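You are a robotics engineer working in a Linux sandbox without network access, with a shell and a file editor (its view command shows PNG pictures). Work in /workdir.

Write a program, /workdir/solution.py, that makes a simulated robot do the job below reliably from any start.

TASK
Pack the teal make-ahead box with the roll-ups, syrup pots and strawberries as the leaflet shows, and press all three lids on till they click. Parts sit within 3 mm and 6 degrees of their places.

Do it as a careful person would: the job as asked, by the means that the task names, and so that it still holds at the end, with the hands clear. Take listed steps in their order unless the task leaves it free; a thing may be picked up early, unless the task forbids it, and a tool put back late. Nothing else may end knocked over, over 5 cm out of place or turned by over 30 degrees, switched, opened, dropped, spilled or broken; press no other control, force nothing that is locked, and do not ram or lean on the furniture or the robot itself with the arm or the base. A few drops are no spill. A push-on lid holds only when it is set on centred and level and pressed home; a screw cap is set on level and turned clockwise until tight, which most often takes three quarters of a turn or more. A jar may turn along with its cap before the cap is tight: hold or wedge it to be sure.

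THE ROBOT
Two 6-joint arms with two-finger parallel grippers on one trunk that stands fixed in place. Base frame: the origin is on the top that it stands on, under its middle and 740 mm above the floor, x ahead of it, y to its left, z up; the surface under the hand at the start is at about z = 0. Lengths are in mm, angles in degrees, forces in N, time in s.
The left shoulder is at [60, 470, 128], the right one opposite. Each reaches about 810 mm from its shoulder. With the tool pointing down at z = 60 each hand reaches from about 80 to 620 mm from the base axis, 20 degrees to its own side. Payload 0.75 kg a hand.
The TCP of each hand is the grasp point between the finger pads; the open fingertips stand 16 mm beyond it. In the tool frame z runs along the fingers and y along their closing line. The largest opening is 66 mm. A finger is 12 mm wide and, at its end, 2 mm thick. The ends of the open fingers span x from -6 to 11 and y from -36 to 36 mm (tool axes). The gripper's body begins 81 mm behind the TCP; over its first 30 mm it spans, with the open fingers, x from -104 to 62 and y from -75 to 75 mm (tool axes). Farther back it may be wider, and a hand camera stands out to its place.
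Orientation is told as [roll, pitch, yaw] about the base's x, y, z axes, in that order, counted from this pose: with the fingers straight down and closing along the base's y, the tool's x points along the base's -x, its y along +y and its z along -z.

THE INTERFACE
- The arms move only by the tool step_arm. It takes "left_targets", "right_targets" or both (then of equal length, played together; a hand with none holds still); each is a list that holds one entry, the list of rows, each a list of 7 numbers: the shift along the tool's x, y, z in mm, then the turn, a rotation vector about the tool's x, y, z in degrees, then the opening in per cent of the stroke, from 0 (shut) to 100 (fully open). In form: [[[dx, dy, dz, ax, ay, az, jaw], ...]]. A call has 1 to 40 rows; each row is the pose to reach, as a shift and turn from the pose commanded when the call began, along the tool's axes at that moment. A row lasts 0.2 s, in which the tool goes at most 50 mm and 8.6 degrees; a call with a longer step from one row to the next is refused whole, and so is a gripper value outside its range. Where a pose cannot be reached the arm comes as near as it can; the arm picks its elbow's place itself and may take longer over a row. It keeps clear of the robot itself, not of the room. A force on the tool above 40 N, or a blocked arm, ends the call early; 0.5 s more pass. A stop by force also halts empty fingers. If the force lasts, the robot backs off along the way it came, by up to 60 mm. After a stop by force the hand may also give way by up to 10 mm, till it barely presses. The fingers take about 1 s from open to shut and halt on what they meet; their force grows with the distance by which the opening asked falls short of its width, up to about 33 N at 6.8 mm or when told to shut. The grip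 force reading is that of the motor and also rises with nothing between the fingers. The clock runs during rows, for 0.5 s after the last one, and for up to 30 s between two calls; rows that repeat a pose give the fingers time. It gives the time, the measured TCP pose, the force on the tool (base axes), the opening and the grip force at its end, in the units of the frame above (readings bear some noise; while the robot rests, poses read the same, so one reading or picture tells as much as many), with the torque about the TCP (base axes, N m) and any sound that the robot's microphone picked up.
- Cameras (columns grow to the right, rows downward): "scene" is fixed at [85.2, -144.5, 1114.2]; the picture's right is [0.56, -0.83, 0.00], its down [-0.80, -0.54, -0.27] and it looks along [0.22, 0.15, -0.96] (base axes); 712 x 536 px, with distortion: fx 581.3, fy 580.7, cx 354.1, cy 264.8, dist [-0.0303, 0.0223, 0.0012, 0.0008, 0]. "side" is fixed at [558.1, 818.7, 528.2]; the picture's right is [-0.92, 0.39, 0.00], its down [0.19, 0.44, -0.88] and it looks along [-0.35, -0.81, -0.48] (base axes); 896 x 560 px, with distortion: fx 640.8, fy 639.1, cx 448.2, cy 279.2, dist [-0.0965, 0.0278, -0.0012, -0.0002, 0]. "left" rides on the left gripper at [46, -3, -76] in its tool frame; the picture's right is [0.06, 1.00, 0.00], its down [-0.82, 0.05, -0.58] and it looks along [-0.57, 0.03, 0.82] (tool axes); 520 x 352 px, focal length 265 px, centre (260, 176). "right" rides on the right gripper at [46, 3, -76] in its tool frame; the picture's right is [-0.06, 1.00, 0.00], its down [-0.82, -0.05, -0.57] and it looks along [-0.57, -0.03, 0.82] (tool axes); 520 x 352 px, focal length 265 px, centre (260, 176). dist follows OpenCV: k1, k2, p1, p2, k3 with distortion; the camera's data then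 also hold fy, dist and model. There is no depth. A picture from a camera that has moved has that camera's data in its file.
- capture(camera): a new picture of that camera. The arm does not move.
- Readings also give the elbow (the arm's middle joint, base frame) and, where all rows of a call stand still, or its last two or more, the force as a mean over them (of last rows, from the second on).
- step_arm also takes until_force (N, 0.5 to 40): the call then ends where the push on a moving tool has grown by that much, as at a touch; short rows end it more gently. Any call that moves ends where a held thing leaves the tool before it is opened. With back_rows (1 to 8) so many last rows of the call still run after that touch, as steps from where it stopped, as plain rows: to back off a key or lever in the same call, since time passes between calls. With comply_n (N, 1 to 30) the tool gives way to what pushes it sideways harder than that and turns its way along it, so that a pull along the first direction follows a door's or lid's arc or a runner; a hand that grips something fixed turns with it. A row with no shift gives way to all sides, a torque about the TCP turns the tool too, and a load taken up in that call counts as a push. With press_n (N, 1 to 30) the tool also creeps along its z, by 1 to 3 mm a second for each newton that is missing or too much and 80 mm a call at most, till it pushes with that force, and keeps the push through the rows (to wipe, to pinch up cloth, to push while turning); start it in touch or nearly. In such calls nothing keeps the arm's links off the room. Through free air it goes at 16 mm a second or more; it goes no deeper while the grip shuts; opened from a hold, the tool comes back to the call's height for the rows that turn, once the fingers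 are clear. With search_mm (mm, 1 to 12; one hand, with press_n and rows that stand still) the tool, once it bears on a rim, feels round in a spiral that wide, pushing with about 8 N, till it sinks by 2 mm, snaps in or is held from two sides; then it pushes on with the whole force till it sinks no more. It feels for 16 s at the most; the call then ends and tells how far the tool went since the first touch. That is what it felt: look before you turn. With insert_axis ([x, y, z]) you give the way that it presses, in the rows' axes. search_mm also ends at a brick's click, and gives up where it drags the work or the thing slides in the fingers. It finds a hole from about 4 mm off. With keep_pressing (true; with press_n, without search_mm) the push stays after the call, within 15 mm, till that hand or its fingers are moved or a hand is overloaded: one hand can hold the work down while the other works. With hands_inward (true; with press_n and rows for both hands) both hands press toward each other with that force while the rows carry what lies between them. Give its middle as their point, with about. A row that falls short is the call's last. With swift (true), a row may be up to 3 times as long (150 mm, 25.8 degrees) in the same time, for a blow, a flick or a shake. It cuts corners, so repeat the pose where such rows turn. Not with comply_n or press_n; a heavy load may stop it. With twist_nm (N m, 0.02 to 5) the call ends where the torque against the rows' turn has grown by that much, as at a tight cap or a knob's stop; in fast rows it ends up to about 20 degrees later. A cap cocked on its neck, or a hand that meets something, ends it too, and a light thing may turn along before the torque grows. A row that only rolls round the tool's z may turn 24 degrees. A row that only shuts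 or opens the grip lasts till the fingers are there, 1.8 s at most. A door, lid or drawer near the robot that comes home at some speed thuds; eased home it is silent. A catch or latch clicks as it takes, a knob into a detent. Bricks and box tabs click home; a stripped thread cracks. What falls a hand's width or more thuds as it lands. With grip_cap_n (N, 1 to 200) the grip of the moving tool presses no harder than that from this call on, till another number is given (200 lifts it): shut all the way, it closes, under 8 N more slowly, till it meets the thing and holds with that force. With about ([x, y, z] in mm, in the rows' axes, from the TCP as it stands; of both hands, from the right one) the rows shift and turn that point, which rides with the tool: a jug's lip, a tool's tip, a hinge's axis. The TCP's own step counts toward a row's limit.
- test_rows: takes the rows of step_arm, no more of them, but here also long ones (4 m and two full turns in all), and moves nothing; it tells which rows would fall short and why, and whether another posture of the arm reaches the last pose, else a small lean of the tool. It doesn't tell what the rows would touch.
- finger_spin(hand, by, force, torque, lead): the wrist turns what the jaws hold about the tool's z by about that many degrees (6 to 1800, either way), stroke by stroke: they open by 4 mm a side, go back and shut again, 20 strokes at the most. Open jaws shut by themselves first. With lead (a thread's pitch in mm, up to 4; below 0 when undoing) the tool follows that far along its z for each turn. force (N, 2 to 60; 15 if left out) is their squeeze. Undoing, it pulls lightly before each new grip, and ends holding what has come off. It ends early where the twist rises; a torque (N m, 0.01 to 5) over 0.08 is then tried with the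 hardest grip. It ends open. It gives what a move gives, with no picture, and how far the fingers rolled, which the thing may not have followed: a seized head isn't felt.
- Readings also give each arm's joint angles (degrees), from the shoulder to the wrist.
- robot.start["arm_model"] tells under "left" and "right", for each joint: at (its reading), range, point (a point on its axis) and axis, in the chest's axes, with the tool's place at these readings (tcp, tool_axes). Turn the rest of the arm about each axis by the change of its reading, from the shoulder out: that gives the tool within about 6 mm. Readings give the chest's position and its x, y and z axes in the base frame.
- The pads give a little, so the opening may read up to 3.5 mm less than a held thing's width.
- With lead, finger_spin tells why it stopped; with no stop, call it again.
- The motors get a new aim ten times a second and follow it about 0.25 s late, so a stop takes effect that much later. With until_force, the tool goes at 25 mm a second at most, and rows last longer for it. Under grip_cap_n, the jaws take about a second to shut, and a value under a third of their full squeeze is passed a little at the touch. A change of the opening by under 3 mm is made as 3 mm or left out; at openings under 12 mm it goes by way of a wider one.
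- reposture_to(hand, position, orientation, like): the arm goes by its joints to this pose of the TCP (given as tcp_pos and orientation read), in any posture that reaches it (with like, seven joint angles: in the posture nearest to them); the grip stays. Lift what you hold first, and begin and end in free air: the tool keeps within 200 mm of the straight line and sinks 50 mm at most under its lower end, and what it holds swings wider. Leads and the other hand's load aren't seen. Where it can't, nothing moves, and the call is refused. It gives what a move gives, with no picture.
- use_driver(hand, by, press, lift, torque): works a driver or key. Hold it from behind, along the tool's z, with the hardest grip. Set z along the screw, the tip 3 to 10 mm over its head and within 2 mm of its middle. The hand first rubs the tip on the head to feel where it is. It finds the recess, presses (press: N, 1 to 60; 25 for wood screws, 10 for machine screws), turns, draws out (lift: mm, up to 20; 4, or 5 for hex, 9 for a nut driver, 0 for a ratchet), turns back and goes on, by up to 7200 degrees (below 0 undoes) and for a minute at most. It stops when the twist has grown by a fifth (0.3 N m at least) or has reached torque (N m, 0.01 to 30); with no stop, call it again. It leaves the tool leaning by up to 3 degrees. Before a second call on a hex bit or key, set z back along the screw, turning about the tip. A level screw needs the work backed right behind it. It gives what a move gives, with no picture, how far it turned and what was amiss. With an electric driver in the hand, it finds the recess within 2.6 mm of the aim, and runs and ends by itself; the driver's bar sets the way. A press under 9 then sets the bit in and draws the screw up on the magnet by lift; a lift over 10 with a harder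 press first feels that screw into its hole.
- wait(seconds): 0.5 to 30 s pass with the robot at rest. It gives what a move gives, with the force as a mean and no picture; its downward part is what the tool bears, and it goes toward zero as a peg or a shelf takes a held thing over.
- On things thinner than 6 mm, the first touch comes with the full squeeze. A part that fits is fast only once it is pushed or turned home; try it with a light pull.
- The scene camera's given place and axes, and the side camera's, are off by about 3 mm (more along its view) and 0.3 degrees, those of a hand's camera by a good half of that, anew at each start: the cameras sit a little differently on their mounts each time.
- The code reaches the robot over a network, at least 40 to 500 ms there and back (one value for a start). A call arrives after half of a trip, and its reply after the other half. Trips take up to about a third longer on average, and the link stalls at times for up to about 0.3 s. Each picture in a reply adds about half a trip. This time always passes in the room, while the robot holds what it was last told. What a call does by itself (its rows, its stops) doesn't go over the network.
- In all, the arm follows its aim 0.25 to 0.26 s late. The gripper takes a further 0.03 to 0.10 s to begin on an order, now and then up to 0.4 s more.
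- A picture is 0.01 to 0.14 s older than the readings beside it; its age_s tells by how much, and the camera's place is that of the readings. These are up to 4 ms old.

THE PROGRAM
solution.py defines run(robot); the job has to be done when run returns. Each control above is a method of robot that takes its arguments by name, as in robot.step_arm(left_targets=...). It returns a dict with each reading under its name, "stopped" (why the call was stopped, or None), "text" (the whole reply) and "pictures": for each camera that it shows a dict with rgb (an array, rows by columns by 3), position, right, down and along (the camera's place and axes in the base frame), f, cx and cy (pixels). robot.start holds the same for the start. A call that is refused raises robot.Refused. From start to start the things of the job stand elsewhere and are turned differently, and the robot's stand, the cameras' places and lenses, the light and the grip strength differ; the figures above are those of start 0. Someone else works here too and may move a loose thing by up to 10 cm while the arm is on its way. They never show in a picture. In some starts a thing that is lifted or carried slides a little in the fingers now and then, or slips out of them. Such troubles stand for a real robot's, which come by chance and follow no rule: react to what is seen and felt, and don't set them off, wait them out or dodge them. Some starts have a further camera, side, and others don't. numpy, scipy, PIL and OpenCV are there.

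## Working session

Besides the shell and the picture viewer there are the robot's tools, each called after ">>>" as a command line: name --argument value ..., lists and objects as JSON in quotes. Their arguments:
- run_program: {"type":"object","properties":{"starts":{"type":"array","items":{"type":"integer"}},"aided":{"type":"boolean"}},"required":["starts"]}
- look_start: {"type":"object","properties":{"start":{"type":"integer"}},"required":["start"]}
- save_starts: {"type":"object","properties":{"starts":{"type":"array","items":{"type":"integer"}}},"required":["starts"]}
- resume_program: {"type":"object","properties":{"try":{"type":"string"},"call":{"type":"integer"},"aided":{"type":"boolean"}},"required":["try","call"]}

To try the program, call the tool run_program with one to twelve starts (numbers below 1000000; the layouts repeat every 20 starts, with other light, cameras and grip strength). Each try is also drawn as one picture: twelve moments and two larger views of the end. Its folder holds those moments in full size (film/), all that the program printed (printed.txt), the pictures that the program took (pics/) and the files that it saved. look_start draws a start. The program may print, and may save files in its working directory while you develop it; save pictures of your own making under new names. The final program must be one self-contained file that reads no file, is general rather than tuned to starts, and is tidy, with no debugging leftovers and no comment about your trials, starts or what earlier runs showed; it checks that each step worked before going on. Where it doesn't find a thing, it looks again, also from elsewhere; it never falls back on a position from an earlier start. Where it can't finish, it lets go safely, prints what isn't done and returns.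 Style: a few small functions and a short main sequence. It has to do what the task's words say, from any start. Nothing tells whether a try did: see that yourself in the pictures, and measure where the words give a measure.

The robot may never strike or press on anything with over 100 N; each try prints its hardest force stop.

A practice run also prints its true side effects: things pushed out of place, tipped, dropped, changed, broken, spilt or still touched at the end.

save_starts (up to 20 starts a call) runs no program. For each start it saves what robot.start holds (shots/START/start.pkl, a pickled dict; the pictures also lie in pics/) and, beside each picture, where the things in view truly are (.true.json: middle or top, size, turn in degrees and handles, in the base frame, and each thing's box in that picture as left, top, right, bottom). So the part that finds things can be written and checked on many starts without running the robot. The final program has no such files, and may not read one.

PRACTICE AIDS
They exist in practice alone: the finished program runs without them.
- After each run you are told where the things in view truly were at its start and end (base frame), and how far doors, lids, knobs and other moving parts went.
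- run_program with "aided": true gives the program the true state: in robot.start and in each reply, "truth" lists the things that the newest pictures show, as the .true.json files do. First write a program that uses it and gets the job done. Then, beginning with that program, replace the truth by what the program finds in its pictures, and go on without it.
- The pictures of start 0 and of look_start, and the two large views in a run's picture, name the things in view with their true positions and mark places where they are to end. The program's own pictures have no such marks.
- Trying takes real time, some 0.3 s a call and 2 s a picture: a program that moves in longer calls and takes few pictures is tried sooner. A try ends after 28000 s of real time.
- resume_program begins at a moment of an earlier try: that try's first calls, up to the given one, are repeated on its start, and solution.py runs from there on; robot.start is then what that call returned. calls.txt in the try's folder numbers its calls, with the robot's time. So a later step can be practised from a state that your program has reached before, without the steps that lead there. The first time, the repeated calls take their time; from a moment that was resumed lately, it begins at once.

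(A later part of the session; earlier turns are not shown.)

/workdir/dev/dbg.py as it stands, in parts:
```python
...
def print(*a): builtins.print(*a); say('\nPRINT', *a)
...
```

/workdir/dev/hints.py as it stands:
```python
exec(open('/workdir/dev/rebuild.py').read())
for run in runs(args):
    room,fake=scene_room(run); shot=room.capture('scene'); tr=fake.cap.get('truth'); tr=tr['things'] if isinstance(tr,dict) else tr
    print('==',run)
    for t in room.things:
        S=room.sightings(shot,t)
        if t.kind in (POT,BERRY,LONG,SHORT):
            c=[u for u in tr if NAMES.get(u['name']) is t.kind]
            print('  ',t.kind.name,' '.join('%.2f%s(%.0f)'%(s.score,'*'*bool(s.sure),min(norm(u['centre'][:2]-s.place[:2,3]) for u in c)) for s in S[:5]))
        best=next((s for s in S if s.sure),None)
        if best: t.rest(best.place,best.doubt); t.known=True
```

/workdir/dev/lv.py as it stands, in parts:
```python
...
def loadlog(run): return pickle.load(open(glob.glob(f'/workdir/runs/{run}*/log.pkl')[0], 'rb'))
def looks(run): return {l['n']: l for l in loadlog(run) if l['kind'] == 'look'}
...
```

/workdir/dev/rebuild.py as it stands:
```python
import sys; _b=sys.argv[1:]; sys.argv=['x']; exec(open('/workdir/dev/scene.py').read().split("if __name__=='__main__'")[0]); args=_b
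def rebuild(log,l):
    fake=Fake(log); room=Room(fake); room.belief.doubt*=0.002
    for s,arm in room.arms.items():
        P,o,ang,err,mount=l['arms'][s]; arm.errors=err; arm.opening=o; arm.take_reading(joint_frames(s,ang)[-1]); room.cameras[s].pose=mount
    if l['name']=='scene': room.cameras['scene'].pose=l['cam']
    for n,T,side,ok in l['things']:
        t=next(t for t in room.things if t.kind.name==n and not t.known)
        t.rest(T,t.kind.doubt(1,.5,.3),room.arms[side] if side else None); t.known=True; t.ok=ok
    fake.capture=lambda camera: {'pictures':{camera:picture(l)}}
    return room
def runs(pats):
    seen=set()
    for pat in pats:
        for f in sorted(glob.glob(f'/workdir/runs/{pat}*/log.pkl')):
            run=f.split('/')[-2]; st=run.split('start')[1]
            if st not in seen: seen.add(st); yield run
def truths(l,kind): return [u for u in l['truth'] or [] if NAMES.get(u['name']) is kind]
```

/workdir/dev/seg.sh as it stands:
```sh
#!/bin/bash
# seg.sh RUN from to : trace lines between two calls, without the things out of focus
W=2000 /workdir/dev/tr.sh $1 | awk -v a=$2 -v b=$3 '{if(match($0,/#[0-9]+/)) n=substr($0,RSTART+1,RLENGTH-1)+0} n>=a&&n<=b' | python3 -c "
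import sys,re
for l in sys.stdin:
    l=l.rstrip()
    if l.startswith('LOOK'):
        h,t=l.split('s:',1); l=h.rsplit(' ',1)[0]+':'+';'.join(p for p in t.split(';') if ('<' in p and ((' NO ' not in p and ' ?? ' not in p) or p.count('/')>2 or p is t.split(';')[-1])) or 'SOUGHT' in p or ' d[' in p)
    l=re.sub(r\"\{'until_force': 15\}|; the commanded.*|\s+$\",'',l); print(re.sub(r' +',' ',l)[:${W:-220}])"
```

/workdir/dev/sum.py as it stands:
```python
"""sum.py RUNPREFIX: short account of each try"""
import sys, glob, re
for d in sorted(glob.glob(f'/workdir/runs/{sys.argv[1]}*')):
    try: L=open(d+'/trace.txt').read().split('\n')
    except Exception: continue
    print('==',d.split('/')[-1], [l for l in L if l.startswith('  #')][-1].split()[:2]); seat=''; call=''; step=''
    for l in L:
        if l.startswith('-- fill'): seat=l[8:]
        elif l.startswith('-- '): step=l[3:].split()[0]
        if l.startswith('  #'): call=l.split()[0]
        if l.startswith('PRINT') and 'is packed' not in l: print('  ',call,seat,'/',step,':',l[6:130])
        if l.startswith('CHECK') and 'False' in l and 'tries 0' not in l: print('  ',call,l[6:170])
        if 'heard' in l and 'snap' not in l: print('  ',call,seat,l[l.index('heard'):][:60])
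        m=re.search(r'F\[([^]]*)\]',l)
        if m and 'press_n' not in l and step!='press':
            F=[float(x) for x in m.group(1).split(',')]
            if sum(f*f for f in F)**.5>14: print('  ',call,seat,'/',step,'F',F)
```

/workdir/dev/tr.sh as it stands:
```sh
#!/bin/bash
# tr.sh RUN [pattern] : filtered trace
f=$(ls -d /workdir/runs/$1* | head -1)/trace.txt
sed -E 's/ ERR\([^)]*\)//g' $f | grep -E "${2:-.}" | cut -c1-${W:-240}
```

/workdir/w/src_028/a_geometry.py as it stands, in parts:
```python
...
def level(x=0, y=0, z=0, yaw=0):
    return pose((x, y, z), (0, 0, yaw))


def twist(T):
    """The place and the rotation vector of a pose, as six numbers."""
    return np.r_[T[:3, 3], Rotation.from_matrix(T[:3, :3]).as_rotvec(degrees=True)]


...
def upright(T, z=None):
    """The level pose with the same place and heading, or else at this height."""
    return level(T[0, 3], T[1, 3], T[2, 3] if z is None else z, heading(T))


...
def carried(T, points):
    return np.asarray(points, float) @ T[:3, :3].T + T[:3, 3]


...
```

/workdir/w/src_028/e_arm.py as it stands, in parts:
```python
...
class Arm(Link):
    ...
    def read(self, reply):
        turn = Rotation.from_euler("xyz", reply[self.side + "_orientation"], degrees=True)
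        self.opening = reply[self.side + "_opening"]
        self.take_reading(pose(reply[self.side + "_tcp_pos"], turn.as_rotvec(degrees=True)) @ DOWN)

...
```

```bash
cd /workdir; python3 dev/sum.py 028 | cut -c1-190; python3 dev/score.py 028
```

```text
== 028_start38 ['#561', 't=857']
   #197 rack False offset [1.91 0.96 0.2 ] tries 1 rel [ -1.9   0.4   0.6   0.1   0.3 179.9] TRUE in box (-56.0 0.0 4.0 | 0.0 tilt 0.0) 0
   #203 rack False offset [2.05 1.02 0.18] tries 1 rel [ -2.    0.6   0.7   0.    0.3 179.9] TRUE in box (-56.0 0.0 4.0 | 0.0 tilt 0.0) 0
== 028_start41 ['#862', 't=1553']
   #88 long divider / carry : Setback: the long divider does not go in
   #114 long divider / carry : Setback: the long divider does not go in
   #120 long divider / carry : Setback: the box is not where it was
   #129 box False offset [157.51  -0.04  47.89] tries 1 rel [-157.3    7.7   -0.4   -0.     0.2   47.9]
   #134 box False offset [161.22  -0.04  47.73] tries 1 rel [-161.     8.1   -0.6    0.     0.2   47.7]
   #174 box / carry F [-0.5, -2.3, 19.5]
   #177 box / carry F [1.2, -2.4, 17.7]
   #180 box / carry F [4.9, 0.7, 20.4]
   #183 box / carry F [2.3, -3.4, 18.5]
   #194 box / let_go F [-5.5, -9.7, 13.2]
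   #200 box / approach : Setback: the box is not where it was
   #252 rack / approach : Setback: the rack is not where it was
   #299 roll-up / approach : Setback: the roll-up is not where it was
   #334 roll-up False offset [3.47 1.22 0.15] tries 1 rel [   0.7    3.4    1.2    0.    -0.  -179.9] TRUE in box (-53.5 66.9 21.0 | -0.0 tilt 0.0) 13
   #347 rack False offset [1.92 1.09 0.22] tries 1 rel [-0.1  1.9  0.7 -0.2 -0.  -0.2] TRUE in box (-53.9 2.8 4.0 | -180.0 tilt 0.0) 0
   #351 rack False offset [3.31 1.24 0.25] tries 1 rel [-0.3  3.3  0.8 -0.2 -0.1 -0.1] TRUE in box (-53.9 2.8 4.0 | -180.0 tilt 0.0) 0
   #374 roll-up False offset [2.33 1.54 1.14] tries 2 rel [   1.     2.1    1.1   -0.8   -0.1 -179. ] TRUE in box (-52.6 64.8 21.0 | -0.0 tilt 0.0) 13
   #387 rack False offset [2.83 1.31 0.17] tries 2 rel [ 0.1  2.8  1.  -0.2 -0.  -0.2] TRUE in box (-53.9 2.8 4.0 | -180.0 tilt 0.0) 0
   #391 rack False offset [3.13 1.41 0.2 ] tries 2 rel [-0.3  3.1  1.1 -0.2 -0.1 -0.1] TRUE in box (-53.9 2.8 4.0 | -180.0 tilt 0.0) 0
   #418 roll-up / approach : Setback: the roll-up is not where it was
   #451 roll-up False offset [2.46 1.69 0.61] tries 1 rel [-1.7 -1.8  1.2 -0.   0.6 -0.2] TRUE in box (-53.7 -65.4 21.0 | -180.0 tilt 0.0) 14
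   #472 roll-up / approach : Setback: the roll-up is not where it was
   #511 roll-up / approach : Setback: the roll-up is not where it was
   #554 syrup pot / approach : Setback: the syrup pot is not where it was
   #593 syrup pot / approach : Setback: the syrup pot is not where it was
   #640 pot lid / grasp : Setback: stopped in row 4 (right hand): the force on the tool changed by as much as was asked; the commanded pose now lies o
   #644 pot lid False offset [297.74 -26.11   0.07] tries 1 rel [ 279.5 -102.7  -26.1    0.1   -0.1   71.1] TRUE in box (378.3 19.7 3.8 | -4.0 tilt 0.0) 0
   #681 pot lid / grasp : Setback: stopped in row 4 (right hand): the force on the tool changed by as much as was asked; the commanded pose now lies o
   #685 pot lid False offset [406.47 -26.37   0.02] tries 1 rel [366.6 175.6 -26.4   0.    0.  100.9] TRUE in box (481.2 28.5 3.8 | 98.0 tilt 0.0) 0
   #720 strawberry / approach : Setback: the strawberry is not where it was
   #765 strawberry / approach : Setback: the strawberry is not where it was
   #800 strawberry False offset [ 1.06  0.61 11.76] tries 1 rel [ 0.4 -1.   0.5 -0.  -0.3 11.8] TRUE in box (37.8 -47.8 4.3 | 99.0 tilt 0.0) 18
   #819 box lid / approach : Setback: the box lid is not where it was
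== 028_start43 ['#149', 't=306']
   #128 short divider / approach : Setback: the right hand falls short
   #130 short divider / approach : Setback: the right hand falls short
   #132 short divider / approach : Setback: the right hand falls short
   #134 short divider / approach : Setback: the right hand falls short
   #136 short divider / approach : Setback: the right hand falls short
   #138 short divider / approach : Setback: the right hand falls short
   #140 short divider / approach : Setback: the right hand falls short
   #142 short divider / approach : Setback: the right hand falls short
   #144 short divider / approach : Setback: the right hand falls short
   #146 short divider / approach : Setback: the right hand falls short
   #147 short divider / recover : Stopped: the short divider could not be put in place
   #149 short divider / recover : Not done: short divider, rack, roll-up, roll-up, roll-up, roll-up, syrup pot, syrup pot, pot lid, pot lid, strawberry, straw
== 028_start44 ['#547', 't=919']
   #164 rack False offset [1.47 0.73 0.1 ] tries 1 rel [ -1.4  -0.2   0.7   0.1  -0.  179.9] TRUE in box (-55.0 -1.0 4.0 | 0.0 tilt 0.0) 0
== 028_start45 ['#555', 't=844']
   #338 syrup pot / grasp : Setback: the syrup pot is not where it was
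   #347 syrup pot False offset [426.49   0.25   0.03] tries 1 rel [-409.6  118.9    0.2    0.    -0.    89.6] TRUE in box (-326.0 69.0 4.5 | 6.0 tilt 0.0) 0
== 028_start46 ['#660', 't=964']
   #166 rack False offset [2.04 0.96 0.31] tries 1 rel [  -1.9   -0.7    0.5    0.1   -0.5 -180. ] TRUE in box (-56.0 -1.0 4.0 | 0.0 tilt 0.0) 0
   #184 rack False offset [2.17 0.91 0.32] tries 2 rel [ -2.2  -0.2   0.4  -0.1   0.5 179.9] TRUE in box (-56.0 -0.0 4.0 | -1.0 tilt 0.0) 0
   #200 rack False offset [2.06 0.99 0.32] tries 3 rel [ -2.    0.6   0.4  -0.1   0.5 179.9] TRUE in box (-56.0 1.0 4.0 | 0.0 tilt 0.0) 0
   #279 roll-up False offset [2.65 0.58 0.49] tries 1 rel [-0.4 -2.6  0.5 -0.  -0.1 -0.5] TRUE in box (-53.9 63.0 21.0 | 0.0 tilt 0.0) 12
   #297 roll-up False offset [2.78 1.01 0.2 ] tries 2 rel [ 0.6 -2.7  0.9  0.  -0.2 -0.1] TRUE in box (-53.9 64.0 21.0 | -1.0 tilt 0.0) 15
   #313 roll-up False offset [3.27 1.11 0.58] tries 3 rel [ 0.4 -3.2  0.8 -0.  -0.4  0.4] TRUE in box (-53.9 65.0 20.0 | -1.0 tilt 0.0) 15
   #330 rack False offset [3.33 1.29 0.41] tries 4 rel [ -1.5   3.    0.6  -0.3   0.6 179.7] TRUE in box (-55.0 3.0 4.0 | -1.0 tilt 0.0) 0
   #336 rack False offset [3.3  1.3  0.42] tries 4 rel [ -1.5   3.    0.6  -0.3   0.6 179.6] TRUE in box (-55.0 3.0 4.0 | -1.0 tilt 0.0) 0
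== 028_start48 ['#619', 't=1025']
   #251 rack False offset [2.19 1.02 0.28] tries 1 rel [  -2.1    0.5    0.6    0.1   -0.4 -179.7] TRUE in box (-56.0 1.0 4.0 | 0.0 tilt 0.0) 0
   #257 rack False offset [2.2  1.06 0.32] tries 1 rel [  -2.2    0.4    0.5    0.2   -0.5 -179.7] TRUE in box (-56.0 1.0 4.0 | 0.0 tilt 0.0) 0
== 028_start50 ['#629', 't=1204']
   #166 rack False offset [2.55 0.9  0.21] tries 1 rel [ -2.5   0.6   0.6  -0.3  -0.1 179.9] TRUE in box (-56.0 0.0 4.0 | 0.0 tilt 0.0) 0
   #184 rack False offset [2.08 0.94 0.3 ] tries 2 rel [  -1.1    1.8    0.7    0.3    0.1 -179.8] TRUE in box (-55.0 1.0 4.0 | 0.0 tilt 0.0) 0
   #266 roll-up False offset [2.97 1.33 0.23] tries 1 rel [ 0.4 -2.9  1.2  0.   0.2 -0.1] TRUE in box (-54.0 63.0 21.0 | 0.0 tilt 0.0) 5
   #282 roll-up False offset [3.01 0.84 0.65] tries 2 rel [ 0.2 -3.   0.7 -0.1 -0.1  0.6] TRUE in box (-54.0 65.0 21.0 | -1.0 tilt 0.0) 13
   #295 rack False offset [2.55 1.16 0.34] tries 3 rel [ -0.9   2.4   0.6  -0.5   0.3 179.9] TRUE in box (-54.0 2.0 4.0 | 0.0 tilt 0.0) 0
   #299 rack False offset [2.74 1.22 0.34] tries 3 rel [ -1.    2.5   0.7  -0.5   0.3 179.9] TRUE in box (-54.0 2.0 4.0 | 0.0 tilt 0.0) 0
== 028_start51 ['#635', 't=1205']
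   #165 rack False offset [2.03 0.84 0.46] tries 1 rel [ -2.    0.1   0.7   0.2   0.  179.5] TRUE in box (-56.0 0.0 4.0 | -1.0 tilt 0.0) 0
   #244 roll-up False offset [2.97 0.91 0.58] tries 1 rel [-0.1 -3.   0.6 -0.   0.4 -0.4] TRUE in box (-54.0 63.0 21.0 | 0.0 tilt 0.0) 10
   #260 roll-up False offset [2.91 1.53 0.45] tries 2 rel [ 0.2 -2.9  1.2 -0.1 -0.4 -0.1] TRUE in box (-54.0 65.0 21.0 | 0.0 tilt 0.0) 13
   #276 roll-up False offset [2.67 1.21 0.41] tries 3 rel [ 0.3 -2.7  1.2 -0.1 -0.  -0.4] TRUE in box (-54.0 65.0 21.0 | 0.0 tilt 0.0) 12
   #289 rack False offset [2.86 0.72 0.09] tries 2 rel [ -0.8   2.8   0.7   0.1   0.  179.9] TRUE in box (-55.0 2.0 4.0 | 0.0 tilt 0.0) 0
   #293 rack False offset [3.08 0.78 0.18] tries 2 rel [ -0.9   2.9   0.7   0.1   0.  179.8] TRUE in box (-55.0 2.0 4.0 | 0.0 tilt 0.0) 0
   #418 syrup pot / approach : Setback: the syrup pot is not where it was
== 028_start53 ['#575', 't=1002']
   #166 rack False offset [1.79 0.59 0.29] tries 1 rel [ -0.9  -1.5   0.3  -0.4  -0.1 179.8] TRUE in box (-54.0 -2.0 4.0 | 0.0 tilt 0.0) 0
   #182 rack False offset [1.62 0.41 0.16] tries 2 rel [  0.6  -1.5   0.3   0.   -0.1 179.8] TRUE in box (-53.0 -2.0 4.0 | 0.0 tilt 0.0) 0
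   #199 rack False offset [2.49 0.4  0.27] tries 3 rel [  0.7  -2.4   0.3  -0.   -0.1 179.7] TRUE in box (-53.0 -3.0 4.0 | 0.0 tilt 0.0) 0
028_start38  divid: 0.3 divid: 0.5 rack: 1.0 roll-: 1.5 1.1 1.2 1.7 pot: 1.5 0.8 lid: 0.8 1.5 straw: 0.8 0.9 lid: 0.0
028_start41  divid: 1.0 divid: 1.5 rack: 0.8 roll-: 1.0 1.6 0.4 0.8 pot: 1.2 1.6 lid: 1.6 1.2 straw: 1.2 0.6 lid: 2.0
028_start43  divid: 1.4 divid: 172.9! rack: 390.0! roll-: 282.9! 240.3! 204.3! 179.0! pot: 513.5! 417.0! lid: 221.6! 343.8! straw: 295.1/-90°! 220.2/-90°! lid: 387.0!
028_start44  divid: 1.0 divid: 1.1 rack: 1.0 roll-: 1.1 2.1 1.2 1.8 pot: 0.5 1.1 lid: 1.1 1.1 straw: 1.3 1.0 lid: 1.0
028_start45  divid: 1.0 divid: 0.5 rack: 0.9 roll-: 2.3 2.1 1.8 2.1 pot: 1.4 1.7 lid: 1.7 1.4 straw: 1.9 2.1 lid: 2.8!
028_start46  divid: 2.0 divid: 2.5 rack: 1.0 roll-: 1.3 1.1 2.4 0.2 pot: 2.8! 1.8 lid: 2.3 2.8! straw: 1.5 2.0 lid: 0.0
028_start48  divid: 1.0 divid: 1.9 rack: 1.9 roll-: 0.8 2.0 0.8 2.1 pot: 1.1 0.8 lid: 0.8 1.1 straw: 2.2 1.1 lid: 1.4
028_start50  divid: 1.2 divid: 1.2 rack: 1.4 roll-: 3.5! 2.5 2.2 2.1 pot: 0.6 0.9 lid: 0.9 0.6 straw: 0.5 0.6 lid: 1.0
028_start51  divid: 1.4 divid: 1.8 rack: 1.4 roll-: 1.5 1.3 1.5 2.7! pot: 1.5 1.8 lid: 1.1 1.5 straw: 1.0 1.0 lid: 1.4
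028_start53  divid: 1.0 divid: 0.5 rack: 3.2! roll-: 4.1! 4.0! 3.2! 3.8! pot: 0.5 0.5 lid: 0.5 1.5 straw: 1.6 1.3 lid: 1.4
```

```bash
cd /workdir && W=260 dev/seg.sh 028_start43 95 118
```

```text
 #95 t=203 r (285.4 -255.9 70.9 | -90.2 tilt 0.2) o28.1 F[0.0, 0.0, 1.9] g0.0 miss [-0.2 0.1 -0.7]
LOOK 38 #96 right: long divider <0.92/0.92/1 0.92/0.92/0>
 #97 t=206 r (285.6 -257.2 46.8 | -90.4 tilt 0.1) o28.1 F[0.0, -0.1, 2.1] g0.1 miss [ 0.1 -1.1 0.2]
 #98 t=207 r (285.6 -257.0 45.8 | -89.9 tilt 0.2) o11.1 F[0.0, 0.0, 2.2] g32.2 {'grip_cap_n': 200}
 #99 t=209 r (285.6 -257.4 70.9 | -89.9 tilt 0.2) o11.1 F[0.9, 0.9, -2.4] g33.2 miss [-0.1 -0.4 0.1]
LOOK 39 #100 right: long divider <0.82/0.83/0 0.84/0.85/0>
-- insert long divider right
-- carry long divider right
 #101 t=212 r (285.9 -256.9 123.2 | -89.7 tilt 0.2) o11.1 F[-0.1, -0.1, -3.0] g33.2 miss [ 1. -0.3 1.4]
 #102 t=217 r (199.0 -4.8 124.2 | -179.7 tilt 0.3) o11.1 F[-1.0, -4.4, -0.9] g32.8 miss [2. 0.6 2.7]
LOOK 40 #103 right: box <0.86/0.79/2 0.86/0.79/1>; long divider <0.79/0.81/1 0.80/0.82/0>
LOOK 41 #104 left: box <0.79/0.65/6 0.85/0.67/1>; long divider <0.85/0.78/1 0.86/0.78/0>
 #105 t=220 r (197.9 -6.4 97.0 | -179.9 tilt 0.2) o11.1 F[-0.1, 0.6, 0.4] g32.9 miss [ 0.7 -1. -1.3]
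 #106 t=222 r (197.4 -6.1 88.6 | -179.9 tilt 0.1) o11.1 F[-0.2, 1.3, 1.1] g33.3 miss [ 0.1 -0.6 0.3]
LOOK 42 #107 right: box <0.74/0.74/0 0.75/0.75/1>; long divider <0.83/0.85/0 0.85/0.86/0>
LOOK 43 #108 left: box <0.75/0.69/3 0.76/0.70/1>; long divider <0.89/0.82/1 0.90/0.82/0>
 #109 t=225 r (197.2 -5.9 86.4 | 180.0 tilt 0.4) o11.1 F[-1.8, -4.7, -1.4] g32.6 miss [-0. -0.4 -0. ] OFF [ 0.6 40.6 0.2]
 #110 t=226 r (197.3 -5.0 79.6 | -179.9 tilt 0.2) o11.1 F[1.5, 0.0, 0.2] g33.0 miss [0. 0.4 0.7]
LOOK 44 #111 right: box <0.42/0.80/2 0.34/0.80/1>; long divider <0.84/0.85/0 0.86/0.87/0>
LOOK 45 #112 left: box <0.73/0.68/3 0.76/0.71/1>; long divider <0.88/0.80/0 0.89/0.81/0> OFF [ 0. 33.7 0.1]
 #113 t=230 r (197.2 -4.5 72.4 | -179.9 tilt 0.4) o11.1 F[1.0, 0.7, 1.3] g32.9 miss [-0.1 0.6 0.4] OFF [ 0.5 26.6 0.2]
 #114 t=231 r (197.2 -4.8 65.3 | -179.8 tilt 0.4) o11.1 F[0.2, 0.6, 0.9] g32.9 miss [-0.1 0.3 0.4] OFF [ 0.2 19.5 0.1]
 #115 t=233 r (196.7 -5.1 58.8 | -179.9 tilt 0.3) o11.1 F[0.8, 1.1, 1.9] g33.1 miss [-0.5 0. 0.8] OFF [ 0.5 12.9 0.1]
 #116 t=234 r (196.9 -5.0 51.2 | -179.8 tilt 0.4) o11.1 F[-0.1, 1.2, 1.4] g33.1 miss [-0.4 0.1 0.2] OFF [0.4 5.3 0.1]
 #117 t=236 r (196.9 -5.3 46.3 | -179.9 tilt 0.3) o11.1 F[0.1, 1.3, 0.1] g33.1 miss [-0.3 -0.3 1.3] OFF [0.4 0.4 0.1]
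-- let_go long divider box right
 #118 t=237 r (196.6 -6.1 43.8 | -179.9 tilt 0.8) o28.1 F[-0.2, -1.1, -0.5] g0.0
```

```bash
cd /workdir && W=260 dev/seg.sh 028_start43 118 132; python3 - <<'EOF'
import sys; sys.argv=['x']; exec(open('/workdir/dev/lv.py').read().split("if __name__")[0])
log=loadlog('028_start43'); n=0
for l in log:
    if l['kind'] in('step','capture'):
        n+=1
        if n in (127,128) : print(n,l['kind'],len(list(l['k'].values())[0][0]),l['r']['text'][:900])
EOF
```

```text
 #118 t=237 r (196.6 -6.1 43.8 | -179.9 tilt 0.8) o28.1 F[-0.2, -1.1, -0.5] g0.0
 #119 t=240 r (197.3 -5.9 95.7 | -179.7 tilt 1.0) o28.1 F[-0.9, -0.6, -1.0] g0.0 miss [ 0.5 -0.4 -0.2]
-- approach long divider right
 #120 t=242 r (153.1 -6.1 151.8 | -179.9 tilt 19.6) o65.9 F[0.3, 4.0, 0.6] g0.0 miss [-2.7 0.4 0.7]
LOOK 46 #121 right: box <0.94/0.85/3 0.95/0.84/3>; long divider <0.78/0.80/1 0.79/0.80/0>
 #122 t=244 r (176.6 -5.2 95.1 | 179.8 tilt 19.9) o65.9 F[-0.5, 0.4, 0.7] g0.0 miss [ 0.6 0.2 -0.9]
LOOK 47 #123 right: box <0.85/0.80/1 0.84/0.81/1>; long divider <0.72/0.74/0 0.72/0.74/0>
LOOK 48 #124 left: box <0.74/0.70/3 0.76/0.73/2>
CHECK long divider True offset [0.56 0.47 0.21] tries 1 rel [-0.6 -0. 0.3 0.1 0.1 -0.2] TRUE in box (9.0 -1.0 4.0 | -90.0 tilt 0.0) 0
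-- fill short divider
-- approach short divider right
 #125 t=247 l (268.9 134.5 211.5 | 69.8 tilt 32.1) o65.9 F[-1.7, 2.2, -0.6] g0.0 miss [-0.2 -2.4 0.7]
 #127 t=256 r (70.0 66.7 129.9 | -11.0 tilt 7.6) o65.9 F[0.2, -4.4, -0.9] g0.0 miss [ 74.4 9.3 -17.1]
 #128 t=257 r (56.5 62.8 133.2 | 4.7 tilt 6.5) o65.9 F[0.2, -3.8, -1.9] g0.2 ["right hand out of reach, approached as far as the arm can: row 4 (row 4: the arm would meet the robot's body; short by 6.0 mm and 6.0 degrees)"] miss [ 60.9 5.4 -13.8]
PRINT Setback: the right hand falls short
-- recover
-- approach short divider right
 #129 t=258 r (56.4 62.9 133.2 | 4.8 tilt 6.5) o65.9 F[0.0, -4.1, -1.8] g0.0 ["right hand out of reach, approached as far as the arm can: row 1 (row 1: the arm would meet the robot's body; short by 5.0 mm and 5.0 degrees)"] miss [ 60.8 5.5 -13.8]
 #130 t=259 r (56.3 62.9 133.3 | 4.8 tilt 6.5) o65.9 F[-0.5, -2.6, -0.4] g0.1 ["right hand out of reach, approached as far as the arm can: row 1 (row 1: the arm would meet the robot's body; short by 6.0 mm and 5.0 degrees)"] miss [ 60.7 5.5 -13.7]
PRINT Setback: the right hand falls short
-- recover
-- approach short divider right
 #131 t=260 r (56.2 63.0 133.3 | 4.8 tilt 6.5) o65.9 F[-0.8, -3.3, -0.6] g0.1 ["right hand out of reach, approached as far as the arm can: row 1 (row 1: the arm would meet the robot's body; short by 6.0 mm and 5.0 degrees)"] miss [ 60.6 5.6 -13.7]
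 #132 t=262 r (56.2 63.1 133.2 | 4.8 tilt 6.5) o65.9 F[-0.2, -2.9, -0.7] g0.0 ["right hand out of reach, approached as far as the arm can: row 1 (row 1: the arm would meet the robot's body; short by 6.0 mm and 5.0 degrees)"] miss [ 60.6 5.7 -13.8]
PRINT Setback: the right hand falls short
-- recover
-- approach short divider right
127 step 11 clock: 255.6
left_tcp_pos: [268.3, 133.6, 214.7]
left_orientation: [-2.5, -33.9, -106.4]
left_contact_force: [-2.4, 0.3, 0.3]
left_torque: [0.0, 0.06, -0.01]
left_opening: 65.9
left_grasp_force: 0.1
left_joint angles: [43.1, -3.0, 0.0, 102.7, 33.4, 69.6, -73.0]
left_elbow: [92.0, 440.0, 430.9]
right_tcp_pos: [67.2, 67.3, 130.6]
right_orientation: [-6.9, -2.2, 169.8]
right_contact_force: [0.2, -4.4, -0.9]
right_torque: [0.11, 0.01, -0.01]
right_opening: 65.9
right_grasp_force: 0.0
right_joint angles: [88.9, 33.0, 0.0, 60.5, 1.0, 79.3, -81.0]
right_elbow: [64.0, -257.1, 346.8]
right joints allow a turn about the tool's z of: [250.0, -20.0]
chest position: [0.0, 0.1, 128.1]
chest axes: [[1.0, 0.0, 0.0], [0.0, 1.0, 0.0], [0.0, 0.0, 1.0]]
128 step 20 clock: 257.2
left_tcp_pos: [268.4, 133.5, 214.8]
left_orientation: [-2.4, -33.9, -106.4]
left_contact_force: [-1.3, 0.7, 0.5]
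left_torque: [0.01, 0.0, -0.04]
left_opening: 65.9
left_grasp_force: 0.0
left_joint angles: [43.1, -3.0, 0.0, 102.7, 33.4, 69.6, -73.0]
left_elbow: [92.0, 440.0, 430.9]
right_tcp_pos: [53.9, 63.4, 133.7]
right_orientation: [-5.3, -1.5, -174.6]
right_contact_force: [0.2, -3.8, -1.9]
right_torque: [0.08, -0.04, 0.0]
right_opening: 65.9
right_grasp_force: 0.2
right_joint angles: [89.9, 33.7, 0.0, 58.7, 2.0, 82.5, -95.6]
right_elbow: [60.2, -253.8, 345.2]
right hand out of reach, approached as far as the arm can: row 4 (row 4: the arm would meet the robot's body; short by 6.0 mm and 6.0 degrees)
right joints allow a turn about the tool's z of: [270.0, 0.0]
chest position: [0.0, 0.1, 128.1]
chest axes: [[1.0, 0.0, 0.0], [0.0, 1.0, 0.0], [0.0, 0.0, 1.0]]
```

View /workdir/runs/028_start43/film.png

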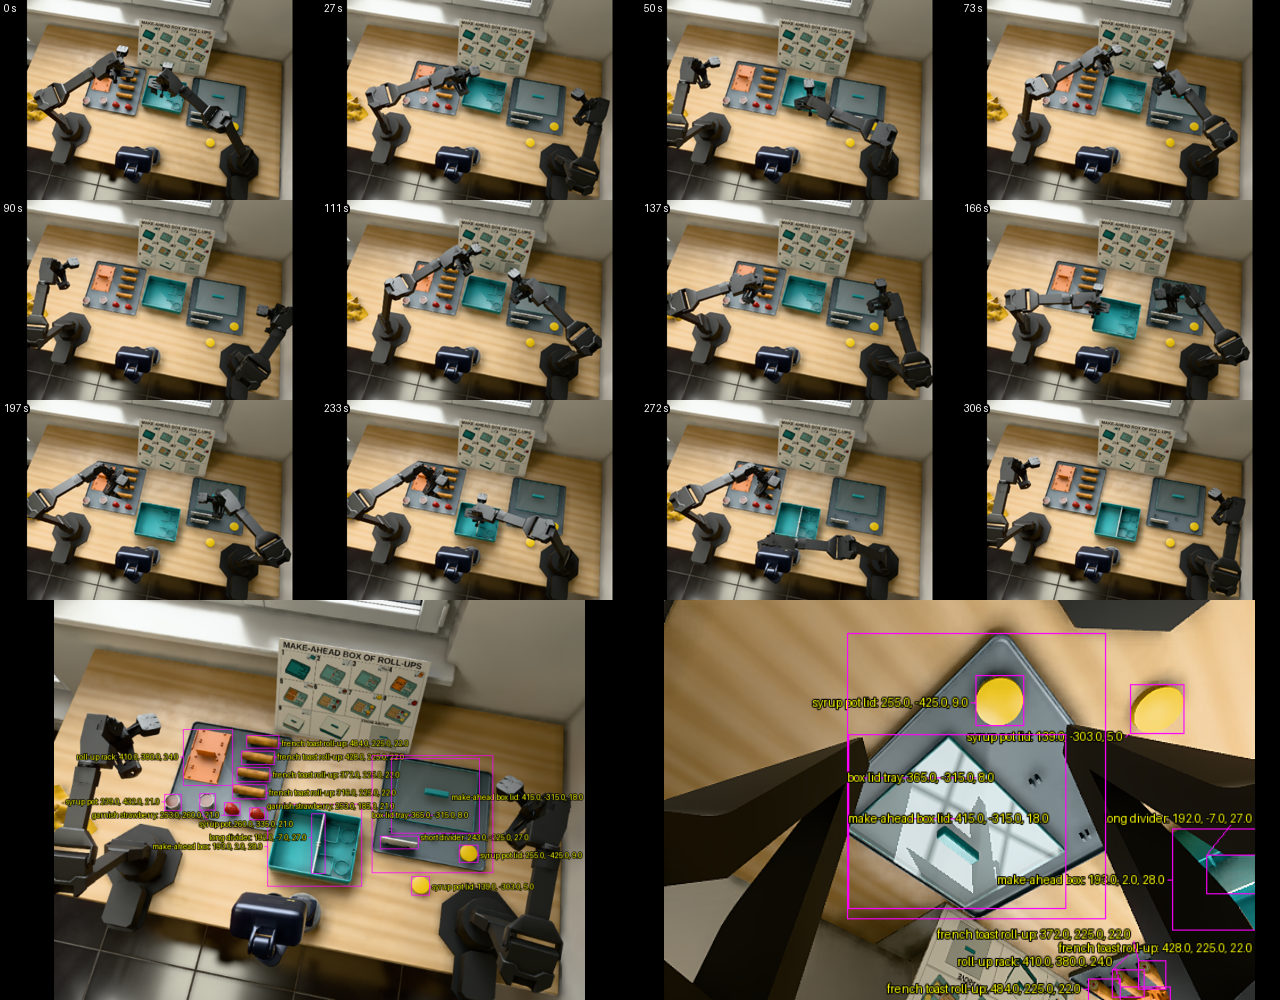

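```bash
cd /workdir && sed -i 's/if t.kind in (POT,BERRY,LONG,SHORT):/if t.kind in (POT,LONG,SHORT):/; s/%.2f%s(%.0f)/%.2f%s(%.0f@%.0f,%.0f)/; s/for u in c)) for s in S\[:5\]/for u in c),*s.place[:2,3]) for s in S[:4]/' dev/hints.py && python3 dev/hints.py 028_start43 027_start32 028_start51; W=210 dev/seg.sh 028_start41 62 122 | grep -v '^LOOK.*left'
```

```text
== 028_start43
   long divider 0.78*(2@284,-258) 0.73*(461@-6,99) 0.25(64@244,-209) 0.19(947@46,657)
   short divider 0.84*(378@-5,60) 0.77*(2@244,-223) 0.76*(424@-7,118) 0.40*(904@47,657)
   syrup pot 0.24(504@435,-137) 0.04(379@487,32) 0.04(302@-36,557) 0.00(558@244,-223)
   syrup pot 0.24(504@435,-137) 0.04(379@487,32) 0.04(302@-36,557) 0.00(558@244,-223)
== 027_start32
   long divider 0.78*(7@279,-266) 0.66*(353@37,-6) 0.27(431@537,89) 0.21(685@286,425)
   short divider 0.75*(274@37,-43) 0.72*(7@240,-232) 0.61*(325@37,27) 0.16(745@80,502)
   syrup pot 0.61*(8@255,403) 0.52*(8@255,328) 0.08(975@59,-619) 0.04(324@-36,541)
   syrup pot 0.57*(8@255,328) 0.13(975@59,-619) 0.04(941@111,-595) 0.04(324@-36,541)
== 028_start51
   long divider 0.81*(1@284,-259) 0.39(61@244,-213) 0.37(46@244,-235) 0.26(289@545,-138)
   short divider 0.97*(2@244,-224) 0.16(682@162,453) 0.07(385@408,123) 0.07(399@543,39)
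   syrup pot 0.72*(5@276,369) 0.53*(4@254,430) 0.12(246@282,119) 0.05(288@438,126)
   syrup pot 0.58*(4@254,430) 0.12(246@282,119) 0.10(534@464,-136) 0.10(288@438,126)
LOOK 24 #62 right: long divider <0.82/0.81/0 0.82/0.81/0>
 #63 t=130 r (135.6 -266.3 40.4 | -129.6 tilt 19.8) o28.1 F[0.2, 0.6, 1.4] g0.1 miss [-0.6 0.2 -0.1]
 #64 t=131 r (135.3 -266.5 39.9 | -129.6 tilt 19.9) o11.1 F[0.2, -0.1, 1.8] g31.8 {'grip_cap_n': 200}
 #65 t=133 r (135.5 -265.1 65.1 | -129.5 tilt 19.7) o11.1 F[0.8, 0.6, -2.9] g31.9 miss [0.2 1.4 0.2]
LOOK 25 #66 right: long divider ?? <0.43/0.43/3 0.44/0.44/2 0.44/0.50/1>
-- insert long divider right
-- carry long divider right
 #67 t=136 r (136.6 -263.8 120.5 | -129.7 tilt 19.5) o11.1 F[0.6, -1.2, -3.0] g32.1 miss [0.7 1. 0.4]
 #68 t=140 r (187.5 -12.2 121.7 | -179.5 tilt 19.8) o11.1 F[-1.2, -3.9, -1.7] g32.1 miss [-0.3 0.3 2. ]
LOOK 26 #69 right: box <0.92/0.80/4 0.95/0.82/1>; long divider <0.72/0.74/2 0.72/0.75/1>
 #71 t=144 r (179.9 -12.3 104.8 | -179.4 tilt 20.0) o11.1 F[0.4, 1.2, 1.4] g31.8 miss [ 0.3 -0.2 -1. ]
 #72 t=145 r (180.0 -11.6 96.1 | -179.4 tilt 20.0) o11.1 F[0.4, -0.1, 1.3] g31.9 miss [0.4 0.5 0.3]
LOOK 28 #73 right: box <0.81/0.77/3 0.81/0.80/2>; long divider <0.79/0.76/1 0.79/0.78/1>
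 #75 t=148 r (179.4 -11.2 93.7 | -179.2 tilt 20.2) o11.1 F[1.3, 0.6, 3.2] g31.6 miss [-0.7 0.6 1.7] OFF [ 1.2 42.5 0.4]
 #76 t=150 r (181.0 -11.6 87.0 | -179.3 tilt 20.0) o11.1 F[1.1, 0.4, 4.3] g31.9 miss [0.9 0.2 2.5]
LOOK 30 #77 right: box <0.74/0.78/1 0.72/0.78/1>; long divider <0.81/0.78/5 0.84/0.82/3>
 #79 t=155 r (178.2 -12.4 87.2 | -179.7 tilt 14.2) o11.1 F[0.2, 1.5, 0.5] g32.1 miss [-0.6 -1.2 3.7]
LOOK 32 #80 right: box <0.90/0.83/0 0.86/0.82/0>; long divider <0.80/0.76/1 0.81/0.77/0>
 #82 t=160 r (177.2 -10.2 87.7 | -179.6 tilt 8.2) o11.1 F[0.9, 2.9, -0.3] g32.2 miss [-0.1 0.6 3.9]
LOOK 34 #83 right: box <0.67/0.76/1 0.67/0.76/1>; long divider <0.77/0.71/0 0.76/0.71/0>
 #85 t=165 r (176.1 -11.4 87.0 | -179.5 tilt 2.5) o11.1 F[-0.4, 0.6, -1.1] g31.6 miss [-1. -0.8 3.3]
LOOK 36 #86 right: box <0.69/0.77/1 0.71/0.78/1>; long divider <0.78/0.72/1 0.76/0.71/1>
 #88 t=170 r (175.0 -10.3 87.0 | -179.3 tilt 4.2) o11.1 F[0.0, 1.2, -0.5] g32.2 miss [-1. 0.1 3.5]
LOOK 38 #89 right: box <0.56/0.75/1 0.56/0.74/1>; long divider <0.75/0.70/2 0.76/0.70/1>
PRINT Setback: the long divider does not go in
-- recover
 #91 t=172 r (175.0 -10.3 87.1 | -179.3 tilt 4.2) o11.1 F[0.6, 0.9, -0.2] g31.6
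 #92 t=174 r (176.1 -12.0 148.3 | 179.6 tilt 4.4) o11.1 F[-0.1, 0.8, -1.0] g32.2
-- insert long divider right
-- carry long divider right
 #93 t=176 r (176.3 -10.8 151.4 | 179.5 tilt 4.4) o11.1 F[-0.3, -0.7, -0.9] g32.1 miss [0.2 1.2 3.1]
 #94 t=177 r (176.3 -11.8 126.1 | -180.0 tilt 11.1) o11.1 F[0.3, 3.9, 0.4] g32.1 miss [ 1.9 -1.5 0.2]
LOOK 40 #95 right: box <0.79/0.76/2 0.80/0.77/1>; long divider <0.65/0.62/0 0.65/0.63/1>
 #97 t=180 r (176.4 -10.8 103.0 | -179.8 tilt 11.1) o11.1 F[0.2, 0.5, 1.0] g31.7 miss [ 1.6 -0.6 0.6]
 #98 t=182 r (176.2 -10.1 94.8 | -179.6 tilt 11.1) o11.1 F[1.1, -0.3, 4.1] g31.6 miss [1.5 0.1 2.4]
LOOK 42 #99 right: box <0.65/0.73/0 0.64/0.73/0>; long divider <0.79/0.75/1 0.83/0.78/1>
 #101 t=184 r (176.5 -10.4 92.1 | 179.9 tilt 12.5) o11.2 F[1.1, 0.5, 3.7] g32.6 miss [ 1.6 -0.4 0.6] OFF [ 1.8 41.3 0.3]
 #102 t=186 r (176.8 -10.1 85.2 | 180.0 tilt 12.7) o11.2 F[0.5, 0.3, 3.5] g32.0 miss [ 2. -0.1 1.2]
LOOK 44 #103 right: box <0.38/0.70/0 0.38/0.71/0>; long divider <0.71/0.67/3 0.75/0.71/2>
 #105 t=191 r (170.8 -10.5 81.6 | 179.7 tilt 19.9) o11.1 F[-0.1, 0.1, 2.1] g32.2 miss [-1.9 -0.5 -1. ]
LOOK 46 #106 right: box <0.67/0.73/0 0.70/0.74/0>; long divider <0.54/0.52/1 0.71/0.68/3> d[-5.3 -0. 1.1 0. 3.7 0.1]
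 #108 t=196 r (169.3 -10.1 79.7 | -179.5 tilt 30.1) o11.1 F[0.0, 1.1, 2.9] g31.9 miss [-1.4 -0.3 -2.1]
LOOK 48 #109 right: box <0.55/0.68/1 0.55/0.68/0>; long divider <0.32/0.34/1 0.33/0.37/1 0.72/0.72/3> d[-7.7 -0. 2.2 -0.1 11.1 -0.2]
 #111 t=201 r (167.4 -9.2 76.4 | -178.6 tilt 42.3) o11.1 F[0.3, -0.4, 1.0] g31.9 miss [-0.2 0.2 -2.1]
LOOK 50 #112 right: box <0.53/0.61/1 0.64/0.64/1>; long divider NO <0.12/0.16/0 0.17/0.19/1 0.20/0.28/2>
 #114 t=205 r (173.6 -10.9 79.4 | 178.5 tilt 54.1) o11.2 F[-1.8, 1.6, 1.6] g31.8 ["right hand out of reach, approached as far as the arm can: row 6 (row 6: the arm would meet the robot's body; short by 3.0 mm a
LOOK 52 #115 right: box <0.94/0.82/2 0.95/0.82/2>; long divider <0.34/0.34/2 0.63/0.64/4> d[-5.1 0.3 3.1 -0.2 0.8 1. ]
PRINT Setback: the long divider does not go in
-- recover
 #117 t=207 r (173.7 -11.0 79.6 | 178.4 tilt 54.3) o11.2 F[-1.5, 0.7, 1.7] g31.7 ['the right forearm leant on something, up to 8 N']
 #118 t=208 r (173.8 -11.1 79.5 | 178.4 tilt 54.3) o11.2 F[-1.1, 0.7, 2.5] g31.9 ["right hand out of reach, approached as far as the arm can: row 1 (row 1: the arm would meet the robot's body; short by 12.0 mm 
-- insert long divider right
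-- carry long divider right
 #119 t=210 r (165.6 -12.3 114.9 | -176.4 tilt 55.0) o11.2 F[0.2, 0.4, -1.7] g32.0 ['the right forearm leant on something, up to 8 N'] miss [ -8.2 -1.2 -18.5]
 #120 t=218 r (195.2 -11.1 101.6 | -4.9 tilt 61.4) o11.2 F[-2.0, -3.7, 0.5] g32.0 miss [ -7.2 -1.2 -18. ]
LOOK 54 #121 right: box NO <0.01/0.03/0 0.01/0.03/0>; long divider NO <0.05/0.05/0 0.05/0.05/0 0.05/0.06/0>
PRINT Setback: the box is not where it was
-- recover
```

```bash
cd /workdir && python3 - <<'EOF'
import sys; sys.argv=['x']; exec(open('/workdir/dev/lv.py').read().split("if __name__")[0])
L=looks('028_start41')
for n in list(range(24,47)):
    l=L[n]; T={t['name']:t for t in l['truth']}
    if 'make-ahead box' in T and 'long divider' in T and l['name']=='right':
        b=T['make-ahead box']; d=T['long divider']; B=level(*b['centre'][:2],0,b['yaw'])
        bb=[t[1] for t in l['things'] if t[0]=='box'][0]; dd=[t[1] for t in l['things'] if t[0]=='long divider'][0]
        print(n,'box',b['centre'],b['yaw'],b['tilt'],'div',carried(inv(B),d['centre']),d['yaw']-b['yaw'],d['tilt'],'| belief',carried(inv(upright(bb,0))@dd,(0,0,23)),twist(inv(bb@level(yaw=-90))@dd)[3:])
EOF
python3 dev/lv.py 028_start41 28,29,30,31 2 1.8
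```

```text
24 box [183.0, -1.0, 28.0] -90.0 0 div [267. -53.  23.] -40.0 0 | belief [267.07 -51.93  23.16] [   0.01   -0.14 -130.29]
25 box [183.0, -1.0, 28.0] -90.0 0 div [266. -53.  48.] -40.0 0 | belief [264.81 -51.84  48.24] [  -0.17   -0.33 -130.1 ]
26 box [183.0, -1.0, 28.0] -90.0 0 div [  8.  -3. 104.] -90.0 1 | belief [  8.44  -2.27 103.61] [  0.12  -0.24 179.98]
28 box [183.0, -1.0, 28.0] -90.0 0 div [ 8. -9. 79.] -89.0 1 | belief [ 8.69  0.05 69.85] [   0.02   -0.27 -179.84]
30 box [183.0, -1.0, 28.0] -90.0 0 div [ 8. -9. 71.] -89.0 6 | belief [ 9.07  1.08 62.61] [  -0.07   -1.26 -179.86]
32 box [183.0, -1.0, 28.0] -90.0 0 div [  9. -11.  71.] -90.0 6 | belief [10.05 -0.19 63.79] [  -0.11   -0.78 -179.93]
34 box [183.0, -1.0, 28.0] -90.0 0 div [  7. -11.  70.] -90.0 6 | belief [ 8.41 -0.27 63.74] [  -0.43   -0.94 -179.93]
36 box [183.0, -1.0, 28.0] -90.0 0 div [  9. -11.  70.] -90.0 7 | belief [ 9.87 -0.88 63.25] [  -0.09   -0.48 -179.79]
38 box [183.0, -1.0, 28.0] -90.0 0 div [  8. -11.  69.] -90.0 7 | belief [ 8.9  -1.24 63.43] [   0.01   -0.54 -179.47]
40 box [183.0, -1.0, 28.0] -90.0 0 div [  9.  -8. 108.] 270.0 1 | belief [ 10.46   1.58 103.54] [  0.2    0.18 179.72]
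42 box [183.0, -1.0, 28.0] -90.0 0 div [ 7. -8. 77.] -90.0 2 | belief [ 8.73  1.3  71.53] [   0.11   -0.23 -179.82]
44 box [183.0, -1.0, 28.0] -90.0 0 div [ 7. -8. 68.] 270.0 8 | belief [ 8.81  1.65 61.83] [  -0.39   -0.72 -179.97]
46 box [183.0, -1.0, 28.0] -90.0 0 div [  8. -12.  64.] 269.0 11 | belief [ 9.74 -6.07 59.8 ] [ -6.39   0.37 179.68]
```

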